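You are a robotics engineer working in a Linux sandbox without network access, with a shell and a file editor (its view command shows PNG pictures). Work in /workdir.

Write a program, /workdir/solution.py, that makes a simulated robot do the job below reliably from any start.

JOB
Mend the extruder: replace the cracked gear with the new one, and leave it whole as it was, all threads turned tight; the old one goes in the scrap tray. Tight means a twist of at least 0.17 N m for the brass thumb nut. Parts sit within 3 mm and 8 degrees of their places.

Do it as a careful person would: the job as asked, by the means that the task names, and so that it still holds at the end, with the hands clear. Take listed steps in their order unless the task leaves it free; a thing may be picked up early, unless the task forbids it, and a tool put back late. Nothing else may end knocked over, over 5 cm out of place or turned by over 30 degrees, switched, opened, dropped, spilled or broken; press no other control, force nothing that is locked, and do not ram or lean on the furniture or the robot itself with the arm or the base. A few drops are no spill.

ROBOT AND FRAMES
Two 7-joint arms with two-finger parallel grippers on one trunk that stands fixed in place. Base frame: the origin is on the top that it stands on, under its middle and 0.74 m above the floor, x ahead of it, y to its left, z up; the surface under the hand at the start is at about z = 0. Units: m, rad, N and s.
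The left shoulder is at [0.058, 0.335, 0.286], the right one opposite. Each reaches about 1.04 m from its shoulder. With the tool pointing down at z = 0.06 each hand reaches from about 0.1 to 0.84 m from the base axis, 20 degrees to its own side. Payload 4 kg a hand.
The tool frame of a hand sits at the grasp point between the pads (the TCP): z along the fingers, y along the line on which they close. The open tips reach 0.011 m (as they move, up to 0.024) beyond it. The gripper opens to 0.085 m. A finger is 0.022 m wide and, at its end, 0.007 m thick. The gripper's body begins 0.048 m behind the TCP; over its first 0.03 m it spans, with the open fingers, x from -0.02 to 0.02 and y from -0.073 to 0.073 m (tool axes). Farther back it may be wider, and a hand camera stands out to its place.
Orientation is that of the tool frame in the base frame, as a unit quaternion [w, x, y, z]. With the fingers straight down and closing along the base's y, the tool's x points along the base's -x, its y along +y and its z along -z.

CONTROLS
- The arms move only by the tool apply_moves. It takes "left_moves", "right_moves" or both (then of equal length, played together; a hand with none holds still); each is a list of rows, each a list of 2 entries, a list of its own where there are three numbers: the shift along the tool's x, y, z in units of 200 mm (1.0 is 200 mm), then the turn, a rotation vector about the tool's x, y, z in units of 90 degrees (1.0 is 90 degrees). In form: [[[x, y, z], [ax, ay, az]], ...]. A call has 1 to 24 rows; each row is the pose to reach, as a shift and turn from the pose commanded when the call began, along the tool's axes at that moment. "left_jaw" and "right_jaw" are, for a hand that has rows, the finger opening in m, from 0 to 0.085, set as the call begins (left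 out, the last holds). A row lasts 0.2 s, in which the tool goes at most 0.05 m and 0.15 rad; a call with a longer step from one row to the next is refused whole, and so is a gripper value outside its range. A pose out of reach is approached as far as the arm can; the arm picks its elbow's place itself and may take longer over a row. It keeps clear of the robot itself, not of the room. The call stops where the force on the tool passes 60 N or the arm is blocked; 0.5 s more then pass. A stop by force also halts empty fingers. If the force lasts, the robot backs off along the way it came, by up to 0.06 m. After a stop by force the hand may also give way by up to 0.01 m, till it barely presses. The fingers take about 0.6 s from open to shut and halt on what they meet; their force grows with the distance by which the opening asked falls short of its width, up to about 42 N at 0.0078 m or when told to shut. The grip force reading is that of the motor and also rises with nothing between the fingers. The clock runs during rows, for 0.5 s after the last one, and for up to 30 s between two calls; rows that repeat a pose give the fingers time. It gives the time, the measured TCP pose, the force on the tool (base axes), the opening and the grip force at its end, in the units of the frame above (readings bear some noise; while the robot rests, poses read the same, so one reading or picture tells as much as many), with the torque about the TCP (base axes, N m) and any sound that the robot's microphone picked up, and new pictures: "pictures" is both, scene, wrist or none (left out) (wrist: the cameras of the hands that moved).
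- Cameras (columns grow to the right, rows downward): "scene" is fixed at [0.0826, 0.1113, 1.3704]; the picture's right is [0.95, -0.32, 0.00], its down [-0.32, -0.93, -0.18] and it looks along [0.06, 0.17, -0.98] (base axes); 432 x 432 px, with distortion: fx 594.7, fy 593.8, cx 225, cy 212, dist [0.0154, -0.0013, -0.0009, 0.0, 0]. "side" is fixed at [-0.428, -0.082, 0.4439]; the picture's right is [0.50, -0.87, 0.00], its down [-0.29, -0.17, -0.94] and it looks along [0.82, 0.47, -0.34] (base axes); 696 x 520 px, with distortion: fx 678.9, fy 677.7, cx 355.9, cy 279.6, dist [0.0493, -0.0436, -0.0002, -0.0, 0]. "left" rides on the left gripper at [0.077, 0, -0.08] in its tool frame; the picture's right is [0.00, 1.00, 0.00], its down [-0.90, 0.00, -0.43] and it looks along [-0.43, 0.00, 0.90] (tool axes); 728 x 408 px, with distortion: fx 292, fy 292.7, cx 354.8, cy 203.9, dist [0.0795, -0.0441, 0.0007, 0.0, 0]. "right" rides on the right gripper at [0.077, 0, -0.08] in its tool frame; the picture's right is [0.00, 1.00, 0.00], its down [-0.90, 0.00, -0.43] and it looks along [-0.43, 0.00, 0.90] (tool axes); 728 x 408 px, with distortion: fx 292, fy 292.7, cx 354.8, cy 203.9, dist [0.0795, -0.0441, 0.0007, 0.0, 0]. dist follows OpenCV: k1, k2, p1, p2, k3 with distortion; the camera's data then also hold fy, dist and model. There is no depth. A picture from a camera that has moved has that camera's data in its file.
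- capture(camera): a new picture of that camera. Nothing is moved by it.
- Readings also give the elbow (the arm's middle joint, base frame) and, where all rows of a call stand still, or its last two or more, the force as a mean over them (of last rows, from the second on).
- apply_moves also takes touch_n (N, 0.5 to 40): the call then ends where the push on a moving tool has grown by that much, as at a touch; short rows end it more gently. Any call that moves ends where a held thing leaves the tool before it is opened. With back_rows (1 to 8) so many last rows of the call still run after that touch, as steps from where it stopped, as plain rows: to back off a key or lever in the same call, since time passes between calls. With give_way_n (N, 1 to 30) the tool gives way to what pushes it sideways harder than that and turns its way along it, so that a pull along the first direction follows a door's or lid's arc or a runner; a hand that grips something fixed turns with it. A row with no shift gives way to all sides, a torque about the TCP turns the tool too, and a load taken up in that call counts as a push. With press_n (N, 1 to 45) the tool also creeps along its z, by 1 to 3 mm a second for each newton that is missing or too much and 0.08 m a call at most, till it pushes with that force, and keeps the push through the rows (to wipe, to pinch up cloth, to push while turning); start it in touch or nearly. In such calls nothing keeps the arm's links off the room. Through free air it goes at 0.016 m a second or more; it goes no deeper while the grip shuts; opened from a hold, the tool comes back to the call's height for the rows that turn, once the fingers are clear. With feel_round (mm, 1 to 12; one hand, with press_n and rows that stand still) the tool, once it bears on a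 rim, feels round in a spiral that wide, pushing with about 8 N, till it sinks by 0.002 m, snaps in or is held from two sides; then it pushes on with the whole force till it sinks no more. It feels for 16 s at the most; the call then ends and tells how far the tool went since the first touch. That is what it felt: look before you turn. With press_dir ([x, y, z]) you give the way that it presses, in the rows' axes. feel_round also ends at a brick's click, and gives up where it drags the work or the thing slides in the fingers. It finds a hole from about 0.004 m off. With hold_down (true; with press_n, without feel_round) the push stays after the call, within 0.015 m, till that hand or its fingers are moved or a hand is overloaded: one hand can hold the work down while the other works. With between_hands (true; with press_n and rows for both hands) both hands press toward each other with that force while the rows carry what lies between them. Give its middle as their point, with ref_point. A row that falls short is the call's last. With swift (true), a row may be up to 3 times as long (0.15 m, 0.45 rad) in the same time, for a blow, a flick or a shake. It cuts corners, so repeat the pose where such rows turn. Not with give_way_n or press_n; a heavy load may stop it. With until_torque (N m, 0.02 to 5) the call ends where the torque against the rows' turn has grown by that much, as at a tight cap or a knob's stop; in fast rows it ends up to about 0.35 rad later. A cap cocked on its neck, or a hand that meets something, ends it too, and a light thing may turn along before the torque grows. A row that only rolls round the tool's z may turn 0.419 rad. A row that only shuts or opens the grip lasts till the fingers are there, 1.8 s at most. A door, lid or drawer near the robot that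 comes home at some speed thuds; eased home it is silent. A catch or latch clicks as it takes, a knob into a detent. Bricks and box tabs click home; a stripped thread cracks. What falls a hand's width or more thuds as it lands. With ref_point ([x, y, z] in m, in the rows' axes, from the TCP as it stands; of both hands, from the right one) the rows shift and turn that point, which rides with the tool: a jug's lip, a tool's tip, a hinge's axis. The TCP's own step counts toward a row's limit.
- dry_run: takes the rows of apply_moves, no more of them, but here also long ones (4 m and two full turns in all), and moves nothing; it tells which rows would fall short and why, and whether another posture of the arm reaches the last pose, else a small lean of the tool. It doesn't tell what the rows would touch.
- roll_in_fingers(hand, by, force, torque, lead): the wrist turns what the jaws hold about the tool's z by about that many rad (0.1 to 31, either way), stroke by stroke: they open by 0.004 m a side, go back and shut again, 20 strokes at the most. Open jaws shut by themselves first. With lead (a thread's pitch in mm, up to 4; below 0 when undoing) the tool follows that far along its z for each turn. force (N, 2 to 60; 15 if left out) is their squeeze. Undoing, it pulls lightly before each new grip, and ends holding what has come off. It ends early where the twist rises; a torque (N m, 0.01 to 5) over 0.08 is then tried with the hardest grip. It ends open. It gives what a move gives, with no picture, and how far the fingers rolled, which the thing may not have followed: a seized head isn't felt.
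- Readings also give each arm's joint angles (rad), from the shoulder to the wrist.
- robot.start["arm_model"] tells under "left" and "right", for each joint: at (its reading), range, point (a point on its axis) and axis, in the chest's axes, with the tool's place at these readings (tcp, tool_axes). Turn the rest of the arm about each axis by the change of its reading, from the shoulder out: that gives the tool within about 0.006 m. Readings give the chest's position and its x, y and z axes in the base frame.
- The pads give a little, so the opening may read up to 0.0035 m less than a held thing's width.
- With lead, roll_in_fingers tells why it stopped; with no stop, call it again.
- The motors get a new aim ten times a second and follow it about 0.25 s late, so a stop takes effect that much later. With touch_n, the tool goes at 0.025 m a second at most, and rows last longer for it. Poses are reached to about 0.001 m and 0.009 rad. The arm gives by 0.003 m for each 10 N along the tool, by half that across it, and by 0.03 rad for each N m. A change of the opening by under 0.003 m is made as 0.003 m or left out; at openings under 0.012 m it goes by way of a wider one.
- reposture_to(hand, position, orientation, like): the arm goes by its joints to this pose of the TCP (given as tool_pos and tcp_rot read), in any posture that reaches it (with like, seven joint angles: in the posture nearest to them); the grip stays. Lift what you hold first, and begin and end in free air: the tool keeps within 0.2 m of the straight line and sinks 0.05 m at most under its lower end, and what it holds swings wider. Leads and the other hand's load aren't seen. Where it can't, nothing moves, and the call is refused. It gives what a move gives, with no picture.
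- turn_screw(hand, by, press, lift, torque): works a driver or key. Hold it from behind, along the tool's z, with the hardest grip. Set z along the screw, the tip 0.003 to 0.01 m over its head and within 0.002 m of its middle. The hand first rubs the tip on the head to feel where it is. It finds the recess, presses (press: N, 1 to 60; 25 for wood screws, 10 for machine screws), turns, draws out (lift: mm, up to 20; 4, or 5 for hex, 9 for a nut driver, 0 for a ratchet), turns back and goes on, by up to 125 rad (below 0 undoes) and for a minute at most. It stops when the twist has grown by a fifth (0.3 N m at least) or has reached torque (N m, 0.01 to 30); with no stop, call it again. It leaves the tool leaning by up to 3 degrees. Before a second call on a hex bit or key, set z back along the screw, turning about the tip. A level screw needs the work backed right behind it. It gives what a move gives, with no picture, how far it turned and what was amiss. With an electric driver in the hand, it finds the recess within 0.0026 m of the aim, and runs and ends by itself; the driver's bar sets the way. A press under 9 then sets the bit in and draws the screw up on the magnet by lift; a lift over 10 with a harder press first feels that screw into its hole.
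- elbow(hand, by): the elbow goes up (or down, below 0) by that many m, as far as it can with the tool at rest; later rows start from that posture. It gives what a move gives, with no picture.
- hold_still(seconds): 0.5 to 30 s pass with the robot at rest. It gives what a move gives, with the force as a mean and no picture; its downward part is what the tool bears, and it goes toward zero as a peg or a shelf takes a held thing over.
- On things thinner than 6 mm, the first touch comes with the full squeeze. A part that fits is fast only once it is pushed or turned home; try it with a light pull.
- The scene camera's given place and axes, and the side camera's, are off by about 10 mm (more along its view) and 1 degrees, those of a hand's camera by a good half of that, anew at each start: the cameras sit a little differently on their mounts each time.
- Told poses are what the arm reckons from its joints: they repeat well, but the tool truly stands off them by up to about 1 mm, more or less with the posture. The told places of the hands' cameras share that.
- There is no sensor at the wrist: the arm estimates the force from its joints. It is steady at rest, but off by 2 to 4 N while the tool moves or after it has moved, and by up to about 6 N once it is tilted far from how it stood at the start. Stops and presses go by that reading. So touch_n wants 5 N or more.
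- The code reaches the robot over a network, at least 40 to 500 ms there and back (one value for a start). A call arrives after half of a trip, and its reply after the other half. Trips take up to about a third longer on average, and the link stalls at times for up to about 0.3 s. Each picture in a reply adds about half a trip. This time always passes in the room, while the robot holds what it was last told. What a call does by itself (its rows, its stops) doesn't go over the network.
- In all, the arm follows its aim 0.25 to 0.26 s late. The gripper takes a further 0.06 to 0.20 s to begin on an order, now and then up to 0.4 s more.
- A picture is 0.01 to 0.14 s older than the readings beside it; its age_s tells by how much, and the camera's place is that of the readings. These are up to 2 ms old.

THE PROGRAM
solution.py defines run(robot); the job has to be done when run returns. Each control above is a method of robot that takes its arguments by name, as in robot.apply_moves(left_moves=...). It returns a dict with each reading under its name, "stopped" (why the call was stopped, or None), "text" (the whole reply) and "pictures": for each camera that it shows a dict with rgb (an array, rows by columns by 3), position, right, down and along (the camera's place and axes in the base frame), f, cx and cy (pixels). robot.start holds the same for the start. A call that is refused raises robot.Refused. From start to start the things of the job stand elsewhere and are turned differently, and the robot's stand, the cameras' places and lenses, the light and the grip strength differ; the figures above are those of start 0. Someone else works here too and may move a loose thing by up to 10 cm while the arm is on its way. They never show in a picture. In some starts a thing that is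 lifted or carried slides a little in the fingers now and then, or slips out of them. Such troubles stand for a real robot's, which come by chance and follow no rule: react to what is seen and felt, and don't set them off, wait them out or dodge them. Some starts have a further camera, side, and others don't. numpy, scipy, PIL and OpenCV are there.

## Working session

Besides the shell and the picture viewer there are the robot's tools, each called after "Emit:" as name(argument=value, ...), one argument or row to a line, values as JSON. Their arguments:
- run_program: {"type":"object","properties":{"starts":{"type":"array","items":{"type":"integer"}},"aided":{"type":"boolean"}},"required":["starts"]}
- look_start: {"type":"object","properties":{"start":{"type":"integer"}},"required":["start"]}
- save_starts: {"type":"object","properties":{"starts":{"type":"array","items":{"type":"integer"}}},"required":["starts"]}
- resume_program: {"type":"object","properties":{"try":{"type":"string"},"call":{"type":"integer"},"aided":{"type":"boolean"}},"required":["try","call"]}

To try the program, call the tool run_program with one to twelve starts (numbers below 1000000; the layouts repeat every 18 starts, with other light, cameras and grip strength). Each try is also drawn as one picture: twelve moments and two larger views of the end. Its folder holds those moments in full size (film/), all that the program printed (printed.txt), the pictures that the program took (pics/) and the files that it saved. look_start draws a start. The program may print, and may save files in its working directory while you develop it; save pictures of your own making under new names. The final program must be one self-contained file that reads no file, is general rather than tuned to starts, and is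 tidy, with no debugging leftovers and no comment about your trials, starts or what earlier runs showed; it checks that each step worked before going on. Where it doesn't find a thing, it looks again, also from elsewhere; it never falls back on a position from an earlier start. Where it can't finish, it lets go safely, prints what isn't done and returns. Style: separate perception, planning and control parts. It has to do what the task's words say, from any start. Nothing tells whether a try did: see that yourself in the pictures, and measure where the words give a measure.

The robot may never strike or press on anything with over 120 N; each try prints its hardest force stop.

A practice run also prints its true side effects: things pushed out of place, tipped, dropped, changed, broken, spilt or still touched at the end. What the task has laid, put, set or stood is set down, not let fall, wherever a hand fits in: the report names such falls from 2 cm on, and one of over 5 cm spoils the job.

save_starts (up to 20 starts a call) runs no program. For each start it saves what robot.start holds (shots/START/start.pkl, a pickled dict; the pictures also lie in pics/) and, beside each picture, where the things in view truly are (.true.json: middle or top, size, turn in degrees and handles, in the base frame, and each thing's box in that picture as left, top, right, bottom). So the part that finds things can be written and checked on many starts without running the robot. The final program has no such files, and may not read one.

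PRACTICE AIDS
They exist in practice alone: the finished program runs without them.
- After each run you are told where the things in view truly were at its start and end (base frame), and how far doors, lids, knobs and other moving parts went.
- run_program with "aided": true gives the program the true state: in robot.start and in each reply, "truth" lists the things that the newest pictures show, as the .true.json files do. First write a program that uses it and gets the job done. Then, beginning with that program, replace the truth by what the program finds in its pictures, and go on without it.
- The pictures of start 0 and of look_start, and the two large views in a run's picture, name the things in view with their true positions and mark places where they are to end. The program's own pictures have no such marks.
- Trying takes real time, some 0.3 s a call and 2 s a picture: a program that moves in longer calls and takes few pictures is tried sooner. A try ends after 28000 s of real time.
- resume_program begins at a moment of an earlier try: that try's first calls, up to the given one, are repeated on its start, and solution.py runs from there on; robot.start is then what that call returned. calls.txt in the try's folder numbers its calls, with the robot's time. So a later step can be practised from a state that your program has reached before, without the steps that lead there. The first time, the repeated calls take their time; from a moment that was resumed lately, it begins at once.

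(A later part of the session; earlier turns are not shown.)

```bash
cd /workdir && cat src/p4_planning.py
```

```text
# =============================================================================
# Planning
#
# A stance is a hand's pose as five numbers: the grasp point's x, y and z, the
# bearing at which the hand's camera stands (yaw), and the lean about the line
# on which the fingers close, positive with the wrist toward the camera.
# =============================================================================

FINGERS_DOWN = np.diag([1.0, -1.0, -1.0])
UPPER_ARM = 0.421
FOREARM = 0.314
HAND_LENGTH = 0.3095
LEANS = np.array([0, 10, -10, 20, -20, 30, -30]) * DEGREE
STEEP_LEANS = np.arange(-60, 46, 5) * DEGREE
TIPPED = 45 * DEGREE
HOVER = 0.07
LIFT = 0.04
ABOVE_ALL = 0.34
FINGER_ROOM = 0.011
POST = (((0, 0, 0), (0, 0, 0.04), 0.052), ((0.035, 0, 0.095), (-0.07, 0, 0.095), 0.036),
        ((0, 0, 0.1), (-0.165, 0, 0.7), 0.026))


def tool_axes(stances):
    return Rotation.from_euler("ZY", np.reshape(stances, (-1, 5))[:, 3:]).as_matrix() @ FINGERS_DOWN


def tool_frame(stance):
    return Frame(np.array(stance[:3]), tool_axes(stance)[0])


def stance_of(frame, near_yaw):
    yaw = bearing(frame.axes[:, 1]) + np.pi / 2
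    return np.r_[frame.origin, near_yaw + wrap(yaw - near_yaw), np.arcsin(-frame.axes[2, 0])]


def raised(stance, by):
    return stance + [0, 0, by, 0, 0]


def finger_drop(opening, lean):
    """How far the fingertips' lower corner is under the grasp point."""
    return fingertip(opening) * np.cos(lean) + 0.011 * abs(np.sin(lean))


def stance_over(point, aside, height, yaw, lean):
    """The stance that is `aside` from a point toward the camera, and `height` over it; point and yaw may be arrays."""
    point, yaw = np.asarray(point), np.asarray(yaw)
    return np.stack(np.broadcast_arrays(point[..., 0] + aside * np.cos(yaw), point[..., 1] + aside * np.sin(yaw),
                                        point[..., 2] + height, yaw, lean), -1)


def grip_stance(part, base, yaw, lean):
    """The stance that holds an upright part whose underside's middle is at `base`."""
    aside = (fingertip(part.width) - 0.005) * np.sin(lean)
    return stance_over(base, aside, part.tip_height + finger_drop(part.width, lean), yaw, lean)


def pinch_stance(point, width, floor, yaw, lean):
    """The stance whose pads close on a point with their lower end, as far as the floor lets them."""
    corner = 0.008 * np.clip(lean / (40 * DEGREE), -1, 1) * ramp(point[2] - floor, 0.02, 0.008)
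    aside = (fingertip(width) - 0.004) * np.sin(lean) - corner * np.cos(lean)
    return stance_over(point, aside, max(floor + 0.002 - point[2], -0.012) + finger_drop(width, lean), yaw, lean)


def level_lean(in_hand):
    """The lean at which a held part is upright."""
    return np.arctan2(-in_hand.axes[0, 2], -in_hand.axes[2, 2])


def placing_stance(in_hand, base, yaw):
    """The stance that holds a part upright at `base`, given how it lies in the hand."""
    stance = np.array([0, 0, 0, yaw, level_lean(in_hand)])
    stance[:3] = base - tool_axes(stance)[0] @ in_hand.origin
    return stance


def laying_stance(part, in_hand, opening, place, yaw, lean):
    """The stance with a held part's middle over a place, and the part or else the fingers down on it."""
    frame = tool_frame([0, 0, 0, yaw, lean]).carry(in_hand)
    height = max(-part.lowest(frame), finger_drop(opening, lean))
    return np.r_[place - frame.outward(part.middle) * [1, 1, 0] + height * UP, yaw, lean]


def pointing(part, frame):
    """The bearing along which the fingers are to pass a part, or None if any will do."""
    if np.sin(frame.tilt) > (np.sin(TIPPED) if part.long else 0.2):
        return bearing(frame.axes[:, 2])
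    return frame.yaw + np.pi / 2 * (frame.tilt > TIPPED) if part.long else None


def yaw_lead(in_hand, lean):
    """The hand's yaw less that of the part that it holds."""
    return -tool_frame([0, 0, 0, 0, lean]).carry(in_hand).yaw


def between(start, end, step, turn_step):
    """Stances from after `start` up to `end`, no farther apart than the steps."""
    change = np.asarray(end) - start
    count = int(np.ceil(max(np.linalg.norm(change[:3]) / step, np.linalg.norm(change[3:]) / turn_step, 1e-9)))
    return start + np.arange(1, count + 1)[:, None] / count * change


def passes(track, stance):
    miss = track - stance
    return bool(((np.linalg.norm(miss[:, :3], axis=1) < 0.02) & (np.linalg.norm(miss[:, 3:], axis=1) < 0.2)).any())


def hand_balls(opening):
    """The hand as balls in its own frame: x, y, z, radius."""
    balls = [(0, 0, z, 0.044) for z in np.arange(-0.11, -0.32, -0.04)] + [(0.064, 0, -0.095, 0.024), (0.04, 0, -0.12, 0.026)]
    for side in (-1, 1):
        balls += [(0, side * (opening / 2 + 0.002), fingertip(opening) - 0.01, 0.01),
                  (0, side * (opening / 2 + 0.008), -0.012, 0.014),
                  (0, side * (opening / 2 + 0.016), -0.038, 0.017), (0, side * (0.035 + 0.11 * opening), -0.065, 0.018)]
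    return np.array(balls)


def finger_balls(opening):
    """The hand as balls, with the fingers' ends in finer detail."""
    ends = [(x * (0.011 - radius), side * (opening / 2 + radius), fingertip(opening) - back, radius)
            for back, radius in ((0.0035, 0.0035), (0.011, 0.004), (0.02, 0.005)) for x in (-1, 0, 1) for side in (-1, 1)]
    balls = hand_balls(opening)
    return np.vstack([balls[balls[:, 2] < 0], ends])


def part_balls(part, in_hand):
    """A held part as balls in the hand's frame."""
    length, width, height = part.size
    radius = height / 2
    centres = outline(length / 2 - radius, width / 2 - radius, radius, 4 if part.long else 2, 1)[:, :3]
    return np.c_[in_hand.outward(centres), np.full(len(centres), radius)]


def forearm_direction(spans):
    """From the elbow to the wrist, for wrists at these spans from the shoulder, with the elbow up."""
    reach = np.linalg.norm(spans, axis=1)
    dip = np.arccos(np.clip((reach ** 2 + FOREARM ** 2 - UPPER_ARM ** 2) / (2 * reach * FOREARM), -1, 1))
    slope, way = np.arcsin(spans[:, 2] / reach) - dip, np.arctan2(spans[:, 1], spans[:, 0])
    return np.c_[np.cos(slope) * np.cos(way), np.cos(slope) * np.sin(way), np.sin(slope)]


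def segment_distance(points, start, end):
    start, along = np.asarray(start, float), np.subtract(end, start)
    share = np.clip((points - start) @ along / (along @ along), 0, 1)
    return np.linalg.norm(points - start - share[..., None] * along, axis=-1)


@dataclass(eq=False)
class Thing:
    """A part and where it is believed to be. It is not `in_the_way` while it is held or lost."""
    part: Part
    frame: Frame
    in_the_way: bool = True

    def distance(self, points):
        local = self.frame.inward(points)
        return np.min([solid.distance(local) for solid in self.part.solids], 0)

    def footprint(self):
        return self.frame.outward(np.vstack([solid.corners for solid in self.part.solids])) * [1, 1, 0]

    def corners(self, margin=0.0):
        length, width, height = self.part.size
        return self.frame.outward(list(itertools.product((-length / 2 - margin, length / 2 + margin),
                                                         (-width / 2 - margin, width / 2 + margin), (0, height))))


class Space:
    """Where there is room: air through which a camera has seen the table, and bare places on the table."""
    LOW = np.array([-0.3, -0.6, 0.005])
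    SHAPE = (110, 145, 30)
    CELL = 0.01

    def __init__(self):
        self.cells = self.LOW + self.CELL * np.moveaxis(np.indices(self.SHAPE), 0, -1)
        self.air = np.zeros(self.SHAPE, bool)
        self.bare = np.zeros(self.SHAPE[:2], bool)
        self.depth = self.elbow_room = None

    def absorb(self, view, things):
        wood = (view.tone("wood", view.colours) > 0.5).astype(np.uint8) * view.clear
        wood = cv2.morphologyEx(wood, cv2.MORPH_OPEN, np.ones((5, 5), np.uint8))
        self.bare |= view.read(wood, view.project(self.cells[:, :, 0] * [1, 1, 0]), cv2.INTER_NEAREST) > 0
        for thing in things:
            view.paint(wood, thing.corners(0.008), 1)
        pixels = view.project(self.cells.reshape(-1, self.SHAPE[2], 3))
        self.air |= view.read(wood * view.clear, pixels, cv2.INTER_NEAREST).reshape(self.SHAPE) > 0
        self.depth = None

    def refresh(self, body):
        """Measures the room at each cell. What is unseen counts as an obstacle if it is of some size and stands."""
        if self.depth is None:
            air = self.air.copy()
            for start, end, radius in body:
                air |= segment_distance(self.cells, start, end) < radius + 0.03
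            blobs, _ = ndimage.label(ndimage.binary_opening(~air, np.ones((3, 3, 3))))
            air = ~np.isin(blobs, np.setdiff1d(blobs[:, :, 0], 0))
            air = np.pad(air, ((0, 0), (0, 0), (0, 8)), constant_values=True)
            self.depth = self.CELL * (ndimage.distance_transform_edt(air) - ndimage.distance_transform_edt(~air))
            self.elbow_room = self.CELL * (ndimage.distance_transform_edt(self.bare) - 0.5)

    def lookup(self, table, points):
        index = np.moveaxis((points - self.LOW) / self.CELL, -1, 0)
        return ndimage.map_coordinates(table, index[:table.ndim], order=1, mode="nearest")


@dataclass
class Grip:
    """How a hand is to hold a part: one lean, and a yaw at each place where it has to be."""
    side: str
    lean: float
    yaws: list
    cost: float


@dataclass
class Hold:
    """How a hand holds a part: by `stance`, if the part stands at the origin and the hand's yaw is 0.

    `lead` is the hand's yaw less the part's, or None if that is free."""
    side: str
    stance: np.ndarray
    lead: float = None

    @staticmethod
    def plain(side, part, lean, lead=None):
        return Hold(side, grip_stance(part, np.zeros(3), 0.0, lean), lead)

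    def at(self, bases, yaws):
        x, y, z, _, lean = self.stance
        sideways = y * np.stack([-np.sin(yaws), np.cos(yaws), 0 * yaws], -1)
        return stance_over(bases + sideways, x, z, yaws, lean)


@dataclass
class Pinch:
    """A way to get at a part that lies anyhow. It is `tight` if a finger may meet something else."""
    side: str
    stance: np.ndarray
    width: float
    cost: float
    tight: bool


@dataclass
class Stroke:
    """The yaws between which a hand can turn a nut."""
    lean: float
    low: float
    high: float
    pace: float


BARRED = 50.0


class Planner:
    def __init__(self, shoulders):
        self.shoulders = shoulders
        self.space = Space()
        self.things = []
        self.limbs = {side: [] for side in shoulders}
        self.body = list(POST) + [(shoulder * [1, 1, 0], shoulder + 0.02 * UP, 0.047) for shoulder in shoulders.values()]

    def facing(self, side, point):
        return bearing(np.asarray(point)[:3] - self.shoulders[side])

    def yaws(self, side, point, step=15 * DEGREE):
        return self.facing(side, point) + np.arange(-np.pi, np.pi + 1e-6, step)

    def strain(self, side, stances, balls, ignore=()):
        """For each stance how near it is to each limit: 0 with room to spare, 1 at the limit.

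        The limits are the robot's own body, reach, the wrist's twist, known things and unseen space."""
        self.space.refresh(self.body)
        shape, stances = np.shape(stances)[:-1], np.reshape(stances, (-1, 5))
        axes = tool_axes(stances)
        wrist = stances[:, :3] - HAND_LENGTH * axes[:, :, 2]
        span = wrist - self.shoulders[side]
        forearm = forearm_direction(span)
        points = np.concatenate([stances[:, None, :3] + np.einsum("mij,nj->mni", axes, balls[:, :3]),
                                 wrist[:, None] - np.array([[0.06], [0.12]]) * forearm[:, None]], 1)
        radii = np.r_[balls[:, 3], 0.04, 0.04]

        def gap(distances):
            return (np.min(distances, 0) - radii).min(1) if len(distances) else np.ones(len(stances))

        others = [limb for other, limbs in self.limbs.items() if other != side for limb in limbs]
        body = gap([segment_distance(points, start, end) - radius for start, end, radius in self.body + others])
        things = gap([thing.distance(points) for thing in self.things if thing.in_the_way and thing not in ignore])
        unseen = gap([self.space.lookup(self.space.depth, points)])
        reach = np.linalg.norm(span, axis=1)
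        bend = np.arccos(np.clip((forearm * axes[:, :, 2]).sum(1), -1, 1)) / DEGREE
        twist = np.abs(stances[:, 3] - np.arctan2(span[:, 1], span[:, 0])) / DEGREE
        joints = np.max([(reach - 0.66) / 0.055, (0.32 - reach) / 0.055, (bend - 104) / 10, (25 - bend) / 15], 0)
        terms = [(0.045 - body) / 0.024, joints, (twist - 140) / 40, (0.02 - things) / 0.018, (0.04 - unseen) / 0.03]
        return np.maximum(np.stack(terms, -1), 0).reshape(*shape, -1)

    def cost(self, side, stances, balls, ignore=(), strict=False):
        """The robot's own limits bar a stance; if `strict`, so do the others."""
        strain = self.strain(side, stances, balls, ignore)
        barred = (strain[..., :5 if strict else 3] > 1).any(-1)
        return (np.minimum(strain, 1) ** 2 + 5 * np.clip(strain - 1, 0, 2)).sum(-1) + BARRED * barred

    def visit_cost(self, side, stances, width, ignore, strict=False):
        """What it costs to come down to stances from above, with the fingers open round something so wide."""
        balls = hand_balls(width + FINGER_ROOM)
        return np.max([self.cost(side, raised(stances, lift), balls, ignore, strict) for lift in (0, HOVER)], 0)

    def yaws_along(self, side, point, way):
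        """The yaws that go along a bearing, one way round or the other; all yaws if it is None."""
        middle = self.facing(side, point)
        return self.yaws(side, point) if way is None else middle + wrap(way + np.array([0, np.pi]) - middle)

    def grips(self, part, places, sides=("left", "right"), leans=LEANS):
        """The grips that serve at all places, best first. A place is a frame and the things to ignore there."""
        grips = []
        for side, lean, flip in itertools.product(sides, leans, (0, 1) if part.long else (0,)):
            yaws, total = [], 2.5 * abs(lean) + 4 * lean ** 2
            for frame, ignore in places:
                options = self.yaws_along(side, frame.origin, pointing(part, frame))
                options = options[[flip]] if part.long else options
                costs = self.visit_cost(side, grip_stance(part, frame.origin, options, lean), part.width, ignore)
                costs = costs + 0.03 * np.abs(options - (yaws[-1] if yaws else self.facing(side, frame.origin)))
                yaws.append(options[costs.argmin()])
                total += costs.min()
            if total < BARRED:
                grips.append(Grip(side, lean, yaws, total))
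        return sorted(grips, key=lambda grip: grip.cost)

    def approaches(self, thing, side, stances, width, failed):
        """Yields as pinches those stances at a thing that the arm can take; they cost more if like a `failed` one."""
        balls = finger_balls(width and width + FINGER_ROOM)
        tight = self.strain(side, stances, balls, [thing])[:, 3] > 1.05
        costs = np.max([self.cost(side, raised(stances, lift), balls, [thing]) for lift in (0, HOVER)], 0)
        for stance, cost, squeezed in zip(stances, costs, tight):
            again = sum(passes(stance[None], other) for other in failed)
            if cost < BARRED:
                yield Pinch(side, stance, width, cost + stance[4] ** 2 + 2 * again + 4 * squeezed, squeezed)

    def pinches(self, thing, failed):
        """The ways to take a part that lies anyhow. Those come first that can turn it farthest toward upright."""
        part, frame = thing.part, thing.frame
        points, width = part.flanks if frame.tilt > TIPPED else part.handles
        goal, found = max(frame.tilt - np.pi / 2, 20 * DEGREE), []
        for side, point in itertools.product(self.shoulders, points):
            place = frame.outward(point)
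            yaws = self.yaws_along(side, place, pointing(part, frame))
            stances = np.vstack([pinch_stance(place, width, max(part.lowest(frame), 0), yaws, lean) for lean in STEEP_LEANS])
            for pinch in self.approaches(thing, side, stances, width, failed):
                level = level_lean(tool_frame(pinch.stance).relate(frame))
                tilt = abs(level - np.clip(level, STEEP_LEANS[0], STEEP_LEANS[-1]))
                pinch.cost += 4 * max(tilt - goal, 0) + 20 * abs(point[0])
                found.append(pinch)
        return sorted(found, key=lambda pinch: pinch.cost)

    def drags(self, thing, failed):
        """The ways to set the shut fingers on a part on the table, best first, and the shift that gives it most room."""
        part, frame, footprint = thing.part, thing.frame, thing.footprint()
        height = max(frame.outward(solid.corners)[:, 2].max() for solid in part.solids)
        top = np.r_[frame.outward(part.solids[0].corners.mean(0))[:2], height]

        def room_along(shift):
            rooms = [self.room(thing, footprint + share * shift) for share in (0.3, 1)]
            return sum(room.min() + room.mean() for room in rooms)

        found = []
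        for side in self.shoulders:
            stances = np.vstack([pinch_stance(top, 0, height, self.yaws(side, top), lean) for lean in LEANS])
            found += self.approaches(thing, side, stances, 0, failed)
        return sorted(found, key=lambda pinch: pinch.cost), max(ring(0.04, 0, 16)[:, :3], key=room_along)

    def room(self, thing, points):
        """How far points on the table are from all that is not bare table or this thing."""
        self.space.refresh(self.body)
        others = [other.distance(points) - 0.008 for other in self.things if other.in_the_way and other is not thing]
        return np.min([self.space.lookup(self.space.elbow_room, points), *others], 0)

    def strokes(self, side, base, ignore):
        """The ways to turn a nut whose underside is at `base`, fastest first."""
        balls, strokes = hand_balls(NUT.width + FINGER_ROOM), []
        for lean in np.arange(-30, 31, 5) * DEGREE:
            yaws = self.yaws(side, base, 4 * DEGREE)
            stances = grip_stance(NUT, base, yaws, lean)
            strain = np.maximum(self.strain(side, stances, balls, ignore), self.strain(side, raised(stances, 0.03), balls, ignore))
            for limits, doubt in ((5, 1), (3, 10)):
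                runs, count = ndimage.label((strain[:, :limits] <= 1).all(1))
                for run in range(1, count + 1):
                    inside = np.flatnonzero(runs == run)
                    while len(inside) > (36 if abs(lean) > DEGREE else 50):
                        inside = inside[1:] if strain[inside[0]].sum() > strain[inside[-1]].sum() else inside[:-1]
                    width = yaws[inside[-1]] - yaws[inside[0]]
                    if width > 35 * DEGREE:
                        pace = (2.5 / width + (2.9 if abs(lean) > DEGREE else 1.0)) * (1 + abs(lean)) * doubt
                        strokes.append(Stroke(lean, yaws[inside[0]], yaws[inside[-1]], pace))
        return sorted(strokes, key=lambda stroke: stroke.pace)

    def parking(self, thing, holds, near, yaw_now, shun=()):
        """The best place on the table for a thing that all the holds reach, and the first hold's yaw there; or None."""
        part = thing.part
        length, width, _ = part.size
        steps = np.arange(-0.44, 0.45, 0.02)
        bases = lattice(near[0] + steps, near[1] + steps, 0).reshape(-1, 3)
        for place in shun:
            bases = bases[np.linalg.norm(bases - place * [1, 1, 0], axis=1) > 0.05]
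        best, least = None, BARRED
        turns = [0.0] if holds[0].lead is None else np.arange(0, FULL_TURN, 15 * DEGREE)
        for yaw in turns:
            cores = bases[:, None] + np.linspace(-1, 1, 3)[:, None] * (length - width) / 2 * heading(yaw)
            room = self.room(thing, cores).min(1) - width / 2
            costs = 4 * np.linalg.norm(bases - near * [1, 1, 0], axis=1) + 2.5 * ramp(room, 0.06, 0.012) ** 3
            chosen = np.flatnonzero(room > 0.012)
            chosen = chosen[np.argsort(costs[chosen])[:400 // len(turns) + 150]]
            if not len(chosen):
                continue
            places, costs, first = bases[chosen], costs[chosen], None
            for hold in holds:
                middle = np.array([[self.facing(hold.side, place)] for place in places])
                yaws = middle + (np.arange(-165, 166, 15) * DEGREE if hold.lead is None else wrap(yaw + hold.lead - middle))
                visits = self.visit_cost(hold.side, hold.at(places[:, None], yaws), width, [thing], True)
                if first is None:
                    visits = visits + 0.12 * np.abs(yaws - yaw_now)
                    first = yaws[np.arange(len(yaws)), visits.argmin(1)]
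                costs = costs + visits.min(1)
            if costs.min() < least:
                best, least = (Frame.upright(places[costs.argmin()], yaw), first[costs.argmin()]), costs.min()
        return best

    def vantages(self, side, target, height, balls, ahead=0.015, leans=LEANS):
        """Stances about `height` over a target that lies `ahead` on the camera's side, and their costs, best first."""
        options = itertools.product(leans, (-0.02, 0, 0.04), (-0.05, 0, 0.05), self.yaws(side, target),
                                    (height, height + 0.06, max(height, ABOVE_ALL - target[2])))
        lean, more, aside, yaw, over = np.array(list(options)).T
        behind = ahead + more - over * np.tan(lean)
        stances = np.c_[target[0] - behind * np.cos(yaw) - aside * np.sin(yaw),
                        target[1] - behind * np.sin(yaw) + aside * np.cos(yaw), target[2] + over, yaw, lean]
        costs = (self.cost(side, stances, balls, strict=True) + 6 * (np.abs(more) + np.abs(aside)) + 2 * np.abs(lean)
                 + 2 * (over > height) + 15 * (over - height))
        order = [k for k in np.argsort(costs) if costs[k] < BARRED]
        return stances[order], costs[order]

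    def routes(self, side, start, end, balls):
        """Ways from one stance to another, best first, each as its corners and as a track of stances."""
        line = (end - start)[:3] * [1, 1, 0]
        along = heading(bearing(line))
        across = np.cross(UP, along)
        lowest = min(start[2], end[2])
        routes = [[end]]
        for height in {start[2], end[2], max(start[2], end[2]) + 0.03, *np.maximum(lowest, (0.13, 0.18, 0.26, ABOVE_ALL, 0.39))}:
            first, last = raised(start, height - start[2]), raised(end, height - end[2])
            routes += [[first, last, end], [first, end], [last, end]]
            for aside, ahead, share in itertools.product((-0.16, -0.08, -0.03, 0, 0.03, 0.08, 0.16), (-0.08, 0, 0.08), (0, 0.5, 1)):
                via = (first + last) / 2 + np.r_[aside * across + ahead * along, 0, 0]
                corners = [np.r_[via[:3], first[3:]], np.r_[via[:3], last[3:]]] if share == 0.5 else \
                    [np.r_[via[:3], first[3:] + share * (last - first)[3:]]]
                routes.append([first, *corners, last, end])
                if share and abs(start[2] - end[2]) > 0.1:
                    routes += [[first, *corners, end], [*corners, last, end]]
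        tracks = [np.vstack([between(a, b, 0.025, 0.25) for a, b in zip([start] + route, route)]) for route in routes]
        strain = self.strain(side, np.vstack(tracks + [start, end]), balls)
        excess = np.maximum(strain[:-2] - np.maximum(strain[-2:].max(0) + 0.02, 0.4), 0).sum(1)
        costs = [0.02 * len(track) + 0.01 * len(route) + 6 * part.max() + 0.3 * part.sum()
                 for route, track, part in zip(routes, tracks, np.split(excess, np.cumsum([len(t) for t in tracks])))]
        return [(routes[k], tracks[k]) for k in np.argsort(costs) if costs[k] < min(costs) + 6]
```

```bash
cd /workdir && cat src/p5_arm.py
```

```text
# =============================================================================
# Control: one arm
# =============================================================================

class Blocked(Trouble):
    """A hand did not get where it was sent."""


class Dropped(Trouble):
    """A part has left the fingers, or has toppled between them."""


ROWS_PER_CALL = 14
SHUT = 0.0
WIDE_OPEN = 0.085


class Link:
    """The robot, with its newest readings."""

    def __init__(self, robot):
        self.robot = robot
        self.readings = robot.start

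    def act(self, control, **arguments):
        try:
            self.readings = getattr(self.robot, control)(**arguments)
        except self.robot.Refused as refusal:
            raise Blocked(f"{control} was refused: {refusal}") from refusal
        return self.readings["stopped"]

    def picture(self, camera):
        return self.robot.capture(camera=camera)["pictures"][camera]

    def first_shortfall(self, side, rows):
        """The index of the first row that the arm could not reach, or None."""
        try:
            text = self.robot.dry_run(**{f"{side}_moves": rows})["text"]
        except self.robot.Refused:
            return 0
        found = re.search(r"fall short: rows? (\d+)", text)
        return int(found.group(1)) - 1 if found else None


def rows_from(frame, stances):
    """Stances as the rows of a call that begins at `frame`."""
    rows, before = [], np.zeros(3)
    for stance in stances:
        local = frame.relate(tool_frame(stance))
        vector = turn_vector(local.axes)
        other_way = vector * (1 - FULL_TURN / max(np.linalg.norm(vector), 1e-9))
        before = min((vector, other_way), key=lambda option: np.linalg.norm(option - before))
        rows.append([(local.origin / 0.2).tolist(), (before / (np.pi / 2)).tolist()])
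    return rows


class Arm:
    def __init__(self, link, side):
        self.link, self.side = link, side
        self.camera = Camera()
        self.load = self.in_hand = self.held_width = None
        self.fumbled = False
        foot = link.robot.start["arm_model"][side]["point"][0]
        self.shoulder = np.array(link.readings["chest position"]) + [foot[0], foot[1], 0]
        twist = self.read("joint angles")[6] * (1 if side == "right" else -1)
        self.aim = stance_of(self.frame, bearing(self.frame.origin - self.shoulder) + twist)
        self.rest = raised(self.aim, max(ABOVE_ALL - self.aim[2], 0))

    def read(self, name):
        return np.array(self.link.readings[f"{self.side}_{name}"])

    @property
    def frame(self):
        return Frame(self.read("tool_pos"), Rotation.from_quat(np.roll(self.read("tcp_rot"), -1)).as_matrix())

    @property
    def stance(self):
        return stance_of(self.frame, self.aim[3])

    @property
    def opening(self):
        return float(self.read("opening"))

    def balls(self, opening=None):
        balls = hand_balls(opening or self.opening)
        return np.vstack([balls, part_balls(self.load.part, self.in_hand)]) if self.load else balls

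    @property
    def wrist(self):
        return self.frame.outward([0, 0, -HAND_LENGTH])

    @property
    def outward(self):
        return heading(bearing(self.wrist - self.shoulder) + np.sign(self.shoulder[1]) * np.pi / 2)

    def limbs(self):
        elbow = self.read("elbow")
        return [(self.shoulder + 0.03 * self.outward, elbow, 0.045), (elbow, self.wrist, 0.05),
                (self.wrist, self.frame.origin, 0.08)]

    def holds(self, width):
        return abs(self.opening - width) < 0.0045

    def hold_at(self, lean):
        part = self.load.part
        stance = laying_stance(part, self.in_hand, self.opening, np.zeros(3), 0.0, lean)
        return Hold(self.side, stance, yaw_lead(self.in_hand, lean) if part.long else None)

    def look(self):
        view = View(self.link.picture(self.side), self.camera, self.frame, self.opening)
        if self.camera.wood is None:
            self.camera.learn_colours(view)
        return view

    def move(self, stances, jaw=None, strained=False, **options):
        """Plays stances as one call and returns why it was stopped, if it was.

        `strained` says that a force holds the hand off the pose that it was last sent to."""
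        start = self.stance
        options[f"{self.side}_moves"] = rows_from(tool_frame(self.aim) if strained else self.frame, stances)
        if jaw is not None:
            options[f"{self.side}_jaw"] = float(jaw)
        stopped = self.link.act("apply_moves", **options)
        self.aim = np.array(stances[-1])
        reached = stance_of(self.frame, (start[3] + self.aim[3]) / 2)
        if stopped or not self.is_at(self.aim, 0.008):
            self.aim = reached
        self.mind_load()
        return stopped

    def mind_load(self):
        if self.load and not self.holds(self.held_width):
            self.load.frame, name = self.frame.carry(self.in_hand), self.load.part.name
            self.load, self.fumbled = None, True
            raise Dropped(f"the {name} slipped out of the fingers")

    def tuck_elbow(self):
        """Turning the hand swings the elbow aside, where nothing keeps it off the room; this brings it back up."""
        if abs((self.read("elbow") - self.shoulder) @ self.outward) > 0.07:
            self.link.act("elbow", hand=self.side, by=0.3)
            self.mind_load()

    def is_at(self, stance, within=0.003):
        miss = self.stance - stance
        return np.linalg.norm(miss[:3]) < within and np.linalg.norm(miss[3:]) < 3 * DEGREE

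    def go(self, corners, jaw=None, tucked=False):
        """Moves through free air, with the elbow kept up if `tucked`."""
        stances, here = [], self.stance
        for corner in corners:
            if np.abs(corner - here).max() > 1e-4:
                stances += [*between(here, corner, 0.04, 0.14), corner]
            here = corner
        stances = stances[:-1] or [corners[-1]]
        for part in np.array_split(stances, -(-len(stances) // ROWS_PER_CALL)):
            stopped = self.move(part, jaw)
            if not stopped and not self.is_at(part[-1]) and self.is_at(part[-1], 0.015):
                stopped = self.move(part[-1:])
            if stopped or not self.is_at(part[-1], 0.005):
                raise Blocked(f"the {self.side} hand was held up ({stopped or 'out of reach'})")
            if tucked:
                self.tuck_elbow()

    def first_shortfall(self, stances):
        return self.link.first_shortfall(self.side, rows_from(self.frame, stances))

    def first_miss(self, corners):
        """The first stance on a way that the arm could not reach, or None."""
        for step in 0.04 * 1.3 ** np.arange(12):
            stances = np.vstack([between(a, b, step, 6 * step) for a, b in zip([self.stance, *corners], corners)])
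            if len(stances) <= 24:
                break
        short = self.first_shortfall(stances)
        return None if short is None else stances[short]

    def set_jaw(self, jaw, strained=False):
        self.move([self.aim if strained else self.stance], jaw, strained)

    def descend(self, end):
        """Lowers the hand until it touches, and returns how far over `end` it is then."""
        for _ in range(3):
            height = self.stance[2]
            stopped = self.move(between(self.stance, end, 0.005, 0.1)[:24], touch_n=6)
            if not stopped or height - self.stance[2] < 0.002 or self.stance[2] - end[2] < 0.008:
                break
        gap = self.stance[2] - end[2]
        return gap if stopped or gap > 0.004 else 0.0

    def ease_up(self, height):
        """Lifts what the fingers hold by so much, gently; returns False if it holds fast."""
        top = raised(self.stance, height)
        stopped = self.move(between(self.stance, top, 0.005, 0.1), touch_n=13)
        return not stopped and self.is_at(top, 0.006)

    def press(self, stances, force, **options):
        """Plays stances while the hand pushes straight down."""
        self.move(stances, press_n=force, press_dir=(self.frame.axes.T @ -UP).tolist(), **options)
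        self.aim = self.stance

    def close_on(self, low, width, slack=0.002):
        """Comes down and shuts the fingers. Returns whether they hold something so wide; if not, it backs off."""
        if self.descend(low) < slack:
            self.set_jaw(SHUT)
            if self.holds(width):
                return True
            self.set_jaw(width + FINGER_ROOM)
        self.go([raised(low, HOVER)])
        return False

    def take(self, thing, in_hand):
        self.load, self.in_hand, self.held_width = thing, in_hand, self.opening
        thing.in_the_way = False

    def take_measured(self, thing):
        """Measures how an upright part that has just been gripped lies in the hand."""
        hand = self.frame
        centred = thing.frame.shifted(-hand.inward(thing.frame.origin)[1] * hand.axes[:, 1])
        found = fit(self.look(), thing.part, centred, spans=(4, 3, 2, 2))
        self.take(thing, hand.relate(found.frame if found.score > 0.35 else centred))

    def check_hold(self):
        """Measures anew how the held part lies in the hand; returns whether it is still well held."""
        found = locate_in_hand(self.look(), self.load.part, self.in_hand)
        change = self.in_hand.relate(found.frame)
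        if found.score > 0.35:
            self.in_hand = found.frame
        return found.score > 0.35 and np.linalg.norm(change.origin) < 0.003 and change.tilt < 4 * DEGREE

    def release(self):
        thing, self.load = self.load, None
        thing.frame, thing.in_the_way = self.frame.carry(self.in_hand), True
        self.set_jaw(self.held_width + FINGER_ROOM, strained=True)
```

```bash
cd /workdir && cat src/p6_bench.py
```

```text
# =============================================================================
# Control: handling parts
# =============================================================================

BENCH_MIDDLE = np.array([0.2, 0.15, 0.0])
BENCH_REACH = 0.7
SHOVE = 0.13
"""How far from its last known place a loose thing is looked for."""


class Workbench:
    """Finds, fetches and puts down parts with either arm."""

    def __init__(self, robot):
        self.link = Link(robot)
        self.arms = {side: Arm(self.link, side) for side in ("left", "right")}
        self.planner = Planner({side: arm.shoulder for side, arm in self.arms.items()})
        self.overhead = Camera()
        self.overviews = []
        self.extruder = None

    # ---- looking ----

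    def add(self, part, frame):
        self.planner.things.append(Thing(part, frame))
        return self.planner.things[-1]

    def standing(self):
        return [thing for thing in self.planner.things if thing.in_the_way]

    def overview(self):
        view = View(self.link.picture("scene"), self.overhead)
        if self.overhead.wood is None:
            self.overhead.learn_colours(view)
        self.overviews = self.overviews[-3:] + [view]
        return view

    def remap(self):
        self.planner.space = Space()
        for view in self.overviews:
            self.planner.space.absorb(view, self.standing())

    def elsewhere(self, part, thing=None):
        """Places that hold something other than this part."""
        places = [(np.array(start) * [1, 1, 0], radius + 0.02) for start, _, radius in self.planner.body]
        return places + [(other.frame.origin, 0.8 * min(other.part.size[:2]) / 2) for other in self.standing()
                         if other is not thing and other.part is part]

    def spot_from_above(self, views, part, thing=None):
        found = best_of(search(view, part, BENCH_MIDDLE, BENCH_REACH, avoid=self.elsewhere(part, thing)) for view in views)
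        return found.frame if found.score > part.doubt else None

    def spot(self, view, thing, reaches=(0.035, SHOVE)):
        """Looks for a thing on the table about its last known place."""
        for reach in reaches:
            found = locate(view, thing.part, thing.frame.origin * [1, 1, 0], reach, avoid=self.elsewhere(thing.part, thing))
            if found:
                return found
        return None

    def look_at(self, arm, target, height, ahead=0.015):
        leans = LEANS if arm.load is None else [arm.stance[4]]
        stances, costs = self.ready(arm).vantages(arm.side, target, height, arm.balls(), ahead, leans)
        self.travel_to_any(arm, stances[np.argsort(costs + 0.1 * np.abs(stances[:, 3] - arm.stance[3]))])
        return arm.look()

    def nearest_arm(self, point, calibrated=False):
        """The arm that can best hover over a point."""
        def cost(arm):
            costs = self.planner.vantages(arm.side, point, 0.15, hand_balls(WIDE_OPEN))[1]
            return (costs[0] if len(costs) else BARRED) - arm.camera.calibrated * (2 * BARRED if calibrated else 1)
        self.unhindered()
        return min(self.arms.values(), key=cost)

    def circle(self, arm, plan):
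        """Yields views from several sides.

        Each entry of the plan is a target, a height over it, and how far round the hand is to be, from 0 to 1."""
        sense = None
        for target, height, share in plan:
            stances, costs = self.ready(arm).vantages(arm.side, target, height, arm.balls())
            if not len(costs):
                continue
            fair = costs < costs[0] + 1
            low, high = stances[fair, 3].min(), stances[fair, 3].max()
            middle, half = (low + high) / 2, min(high - low, 190 * DEGREE) / 2
            sense = sense or (1 if arm.stance[3] > middle else -1)
            wanted = middle + sense * half * (1 - 2 * share)
            try:
                self.travel_to_any(arm, stances[np.argsort(costs + np.abs(stances[:, 3] - wanted))])
            except Blocked:
                continue
            yield arm.look()

    def lookouts(self, thing):
        """Yields views in which to look for a lost thing, each with the middle and the reach of what it shows.

        They are from over its last place, then from above the whole bench, then from round about."""
        last = thing.frame.origin * [1, 1, 0]
        for view in self.circle(self.nearest_arm(last), [(last, 0.2, 0), (last, 0.2, 1)]):
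            yield view, last, 0.25
        for arm in self.arms.values():
            self.retire(arm)
        yield self.overview(), BENCH_MIDDLE, BENCH_REACH
        for place in last + ring(0.22, 0, 6)[:, :3]:
            for view in self.circle(self.nearest_arm(place), [(place, 0.2, 0.5)]):
                yield view, place, 0.25

    def hunt(self, thing):
        """Looks for a thing that stands on the table but not where it was; returns whether it has been found."""
        for view, centre, reach in self.lookouts(thing):
            found = search(view, thing.part, centre, reach, avoid=self.elsewhere(thing.part, thing))
            if found.score > 1.3 * thing.part.doubt:
                thing.frame = found.frame
                return True
        return False

    def leads(self, view, part, centre, reach, avoid):
        """Yields where a view may show a fallen part, likeliest first, each as places along one line of sight."""
        glimpses = [glimpse(view, part, centre, reach, True, avoid),
                    glimpse(view, part, self.extruder.frame.origin + PLATE_TOP * UP, 0.11, False, avoid)]
        glimpses[1].score *= 0.7
        for found in sorted(glimpses, key=lambda found: -found.score):
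            if found.score > 0.1:
                eye, point = view.eye.origin, found.frame.outward(part.middle)
                avoid.append((point, part.radius))
                places = [eye + (point - eye) * (eye[2] - z) / (eye[2] - point[2]) for z in (0.015, 0.045, 0.075, 0.1)]
                yield places[:1] + [place for place in places[1:] if self.extruder.distance(place) < 0.05]

    def track_down(self, thing):
        """The pose of a part that has fallen, however it lies."""
        part, avoid, doubtful = thing.part, [], []

        def without_twin(view):
            for other in self.standing():
                if other is not thing and other.part.solids is part.solids:
                    view.paint(view.clear, other.corners(), 0)
            return view

        for lookout, centre, reach in self.lookouts(thing):
            for places in self.leads(without_twin(lookout), part, centre, reach, avoid):
                target = np.mean(places, 0)
                plan = [(target, max(0.13 - target[2], 0.1), share) for share in (0, 0.5, 1)]
                views = [without_twin(view) for view in self.circle(self.nearest_arm(target, calibrated=True), plan)]
                if len(views) > 1:
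                    doubtful.append(find_posture(views, part, places))
                    if doubtful[-1].score > 0.42:
                        return doubtful[-1].frame
        if doubtful and best_of(doubtful).score > 0.25:
            return best_of(doubtful).frame
        raise Trouble(f"the {part.name} is nowhere to be seen")

    def calibrate_on(self, arm, thing, view, sighting):
        """Views a thing from several more sides, to learn where it is and how the hand's camera sits.

        Returns the views if that has worked."""
        calibration = Calibration(arm.camera, thing.part)
        calibration.add(view, sighting)
        plan = ((0, 0.13, 0), (0.05, 0.06, 0), (-0.05, 0.06, 0), (0, 0.08, 0.5), (-0.05, 0.06, 1), (0.05, 0.06, 1))
        for view in self.circle(arm, [(thing.frame.outward([x, 0, thing.part.size[2]]), *rest) for x, *rest in plan]):
            calibration.add(view, self.spot(view, thing, (0.035,)))
            thing.frame = calibration.frame
        if not calibration.finish():
            return []
        thing.frame = calibration.frame
        return calibration.views

    # ---- moving ----

    def ready(self, arm):
        """Gets the other arm out of this one's way, and returns the planner, up to date."""
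        for other in self.arms.values():
            if other is not arm:
                self.retire(other)
        self.planner.limbs = {side: each.limbs() for side, each in self.arms.items()}
        return self.planner

    def unhindered(self):
        """The planner, for steps before which the other arm will be out of the way."""
        self.planner.limbs = {side: [] for side in self.arms}
        return self.planner

    def retire(self, arm):
        if np.linalg.norm(arm.stance[:3] - arm.rest[:3]) > 0.01:
            self.planner.limbs = {side: each.limbs() for side, each in self.arms.items()}
            rest = arm.rest.copy()
            rest[3] += np.clip(arm.stance[3] - rest[3], -np.pi, 0)
            self.take_route(arm, rest)

    def take_route(self, arm, end, jaw=None, then=()):
        balls, misses = arm.balls(max(jaw or 0, arm.opening)), []
        arm.tuck_elbow()
        for route, track in self.planner.routes(arm.side, arm.stance, end, balls):
            if any(passes(track, miss) for miss in misses):
                continue
            misses.append(arm.first_miss([*route, *then]))
            if misses[-1] is None:
                arm.go(route, jaw, tucked=True)
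                return
            if len(misses) > 8 or any(passes(between(end, stance, 0.01, 0.1), misses[-1]) for stance in then):
                break
        raise Blocked(f"the {arm.side} hand has no way there")

    def travel(self, arm, end, jaw=None, then=()):
        """Takes a hand to a stance, if it can go on from there through the stances in `then`."""
        self.ready(arm)
        self.take_route(arm, end, jaw, then)

    def travel_to_any(self, arm, ends):
        for end in [*ends[:1], *ends[2:30:9]]:
            try:
                return self.travel(arm, end)
            except Blocked:
                continue
        raise Blocked(f"the {arm.side} hand has no way there")

    # ---- taking and putting ----

    def grips(self, part, places, **choices):
        grips = self.unhindered().grips(part, places, **choices)
        return sorted(grips, key=lambda grip: grip.cost + (not self.arms[grip.side].camera.calibrated))

    def hover(self, thing, grips):
        """Brings a hand over a thing with the first of the grips that it can reach."""
        for grip in grips[:4]:
            arm = self.arms[grip.side]
            low = grip_stance(thing.part, thing.frame.origin, grip.yaws[0], grip.lean)
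            try:
                self.travel(arm, raised(low, HOVER), thing.part.width + FINGER_ROOM, then=[low])
            except Blocked:
                continue
            return arm, grip
        raise Blocked(f"no hand reaches the {thing.part.name}")

    def grasp(self, arm, thing, grip):
        """Comes down on an upright thing and shuts the fingers; returns whether they hold it."""
        part, yaw = thing.part, grip.yaws[0]
        if part.long:
            yaw += wrap(thing.frame.yaw - yaw, np.pi)
        low = grip_stance(part, thing.frame.origin, yaw, grip.lean)
        arm.go([raised(low, part.size[2] - part.tip_height + 0.015)])
        if not arm.close_on(low, part.width):
            return False
        arm.take_measured(thing)
        return True

    def fetch(self, thing, choose):
        """Lifts a loose thing off the table with the best of the grips that `choose` gives for where it lies."""
        misses = 0
        for _ in range(12):
            grips = choose()
            if not grips:
                return None, None
            arm, grip = self.hover(thing, grips)
            view = arm.look()
            found = self.spot(view, thing)
            if found:
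                before, thing.frame = thing.frame, Frame.upright(found.frame.origin * [1, 1, 0], found.frame.yaw)
                turned = thing.part.long and abs(wrap(thing.frame.yaw - before.yaw)) > 8 * DEGREE
                if not arm.camera.calibrated:
                    self.calibrate_on(arm, thing, view, found)
                    continue
                if turned or level_distance(before.origin, thing.frame.origin) > 0.012:
                    continue
                if self.grasp(arm, thing, grip):
                    arm.go([raised(arm.stance, LIFT)])
                    return arm, grip
            misses += 1
            if misses > 1 or not (found or self.hunt(thing)):
                self.recover(thing)
        raise Trouble(f"the {thing.part.name} could not be picked up")

    def set_down(self, arm, place, yaw, lean):
        """Lowers the held part onto a place and lets go; returns False if it finds no footing there."""
        thing = arm.load
        low = laying_stance(thing.part, arm.in_hand, arm.opening, place, yaw, lean)
        self.travel(arm, raised(low, LIFT), then=[low, raised(low, HOVER)])
        if not 0 < arm.descend(raised(low, -0.008)) < 0.024:
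            arm.go([raised(low, LIFT)])
            return False
        arm.release()
        thing.frame = thing.frame.shifted((place[2] - thing.part.lowest(thing.frame)) * UP)
        backed = arm.stance - np.r_[0.04 * thing.part.long * arm.frame.axes[:, 2], 0, 0]
        arm.go([backed, raised(backed, low[2] + HOVER - backed[2])])
        return True

    def lay_aside(self, arm, holds, near=None, shun=()):
        """Puts the held part on a bare place that suits this hold and the next; returns whether there was one."""
        thing, tried = arm.load, list(shun)
        near = self.extruder.frame.origin if near is None else near
        while arm.load and len(tried) < len(shun) + 5:
            found = self.unhindered().parking(thing, holds, near, arm.stance[3], tried)
            if found is None:
                break
            frame, yaw = found
            tried.append(frame.origin)
            try:
                self.set_down(arm, frame.origin, yaw, holds[0].stance[4])
            except Blocked:
                if not arm.load:
                    raise
        return arm.load is None

    def park(self, arm, next_holds=(), near=None, shun=()):
        """Stands the held part on the table, if it can be at a place that suits the holds that come next."""
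        hold = arm.hold_at(np.clip(level_lean(arm.in_hand), -35 * DEGREE, 35 * DEGREE))
        if not (self.lay_aside(arm, [hold, *next_holds], near, shun) or self.lay_aside(arm, [hold], near)
                or self.lay_aside(arm, [arm.hold_at(0.0)], near)):
            raise Trouble(f"there is no place to put the {arm.load.part.name} down")

    def fetch_for(self, thing, place, spare_lean, **choices):
        """Lifts a loose thing with a grip that serves at `place` too.

        If none does, or only one that leans over `spare_lean` more than needed there, it moves the thing nearer first."""
        ideals = self.grips(thing.part, [place], **choices)
        if not ideals:
            raise Trouble(f"no hand reaches the place for the {thing.part.name}")
        ideal = ideals[0]

        def suited():
            return [grip for grip in self.grips(thing.part, [(thing.frame, [thing]), place], **choices)
                    if abs(grip.lean) <= abs(ideal.lean) + spare_lean and grip.cost < ideal.cost + 6]

        for _ in range(3):
            arm, grip = self.fetch(thing, suited)
            if arm:
                return arm, grip
            arm, _ = self.fetch(thing, lambda: self.grips(thing.part, [(thing.frame, [thing])]))
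            if not arm:
                break
            lead = ideal.yaws[0] - place[0].yaw if thing.part.long else None
            self.park(arm, [Hold.plain(ideal.side, thing.part, ideal.lean, lead)], place[0].origin)
        raise Trouble(f"no hand can bring the {thing.part.name} to its place")

    # ---- after a fall ----

    def recover(self, thing, seat=None):
        """Finds a fallen part and stands it on the table, unless it has landed on `seat`; returns whether it has."""
        part, failed = thing.part, []
        for _ in range(14):
            try:
                self.empty_hands(thing)
                frame = thing.frame = self.track_down(thing)
                thing.in_the_way = True
                upright, on_table = frame.tilt < 14 * DEGREE, part.lowest(frame) < 0.008
                if upright and seat and level_distance(frame.origin, seat.origin) < 0.004 \
                        and -0.009 < frame.origin[2] - seat.origin[2] < 0.005:
                    thing.frame = seat if part.long else Frame.upright(seat.origin, frame.yaw)
                    return True
                if upright and on_table and self.stands_free(thing):
                    thing.frame = Frame.upright(frame.origin * [1, 1, 0], frame.yaw)
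                    return False
                pinches = self.unhindered().pinches(thing, failed)
                if on_table and (not pinches or pinches[0].tight or len(failed) % 3 == 2) and self.drag(thing, failed):
                    continue
                arm = self.pinch(thing, pinches, failed)
                if arm:
                    failed = []
                    self.turn_up(arm)
            except (Dropped, Blocked):
                continue
        raise Trouble(f"the {part.name} could not be stood up again")

    def stands_free(self, thing):
        gaps = [other.distance(thing.footprint()).min() for other in self.standing() if other is not thing]
        grips = self.unhindered().grips(thing.part, [(thing.frame, [thing])])
        return min(gaps) > 0.02 and bool(grips) and grips[0].cost < 3

    def empty_hands(self, thing):
        """Puts a part down that is still between the fingers after it has slipped."""
        for arm in self.arms.values():
            if arm.fumbled:
                arm.fumbled = False
                arm.set_jaw(SHUT)
                if arm.opening > 0.005:
                    arm.take(thing, arm.in_hand)
                if not arm.ease_up(0.02) and arm.load:
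                    arm.release()
                    arm.go([raised(arm.stance, 0.03)])
            if arm.load:
                self.park(arm)

    def approach(self, pinches, failed):
        """Brings a hand over the first of the pinches that it can reach, and returns that; those tried join `failed`."""
        for pinch in [*pinches[:1], *pinches[1:20:3]]:
            failed.append(pinch.stance)
            try:
                jaw = pinch.width and pinch.width + FINGER_ROOM
                self.travel(self.arms[pinch.side], raised(pinch.stance, HOVER), jaw, then=[pinch.stance])
            except Blocked:
                continue
            return pinch
        return None

    def pinch(self, thing, pinches, failed):
        """Lifts a part that lies anyhow; returns the arm that holds it, or None."""
        pinch = self.approach(pinches, failed)
        arm = pinch and self.arms[pinch.side]
        if arm and arm.close_on(pinch.stance, pinch.width, slack=0.004):
            arm.take(thing, arm.frame.relate(thing.frame))
            if arm.ease_up(HOVER):
                return arm
            arm.release()
            arm.go([raised(pinch.stance, HOVER)])
        return None

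    def drag(self, thing, failed):
        """Draws a part on the table into the open under the shut fingertips; returns whether it got at it."""
        pinches, shift = self.unhindered().drags(thing, failed)
        pinch = self.approach(pinches, failed)
        if pinch:
            arm = self.arms[pinch.side]
            if 0 < arm.descend(raised(pinch.stance, -0.03)) < 0.034:
                arm.press([arm.stance] * 2 + [*between(arm.stance, arm.stance + np.r_[shift, 0, 0], 0.005, 1)], 5)
            arm.go([raised(arm.stance, HOVER)])
        return bool(pinch)

    def turn_up(self, arm):
        """Lets go of a part at a lean from which it falls upright, or from its head onto its side.

        If no lean does that, it is laid where a hand can take it at a steeper one."""
        part, level, now = arm.load.part, level_lean(arm.in_hand), arm.stance[4]
        on_its_head = arm.frame.carry(arm.in_hand).tilt > 160 * DEGREE
        for most in np.array([45, 35, 55, 60, 25, 10]) * DEGREE:
            lean = np.clip(level, -most, min(most, STEEP_LEANS[-1]))
            if abs(lean - level) < (106 * DEGREE if on_its_head else part.topple):
                if self.lay_aside(arm, [arm.hold_at(lean)]):
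                    return
        hold = replace(arm.hold_at(now), lead=yaw_lead(arm.in_hand, now))
        topward = hold.lead + np.pi * (level > now)
        for (lean, about), side in itertools.product(((45, 0), (-55, np.pi), (35, 0), (-45, np.pi)), self.arms):
            if self.lay_aside(arm, [hold, Hold.plain(side, part, lean * DEGREE, topward + about)]):
                return
        if not self.lay_aside(arm, [arm.hold_at(np.clip(level, -TIPPED, TIPPED))]):
            self.park(arm)
```

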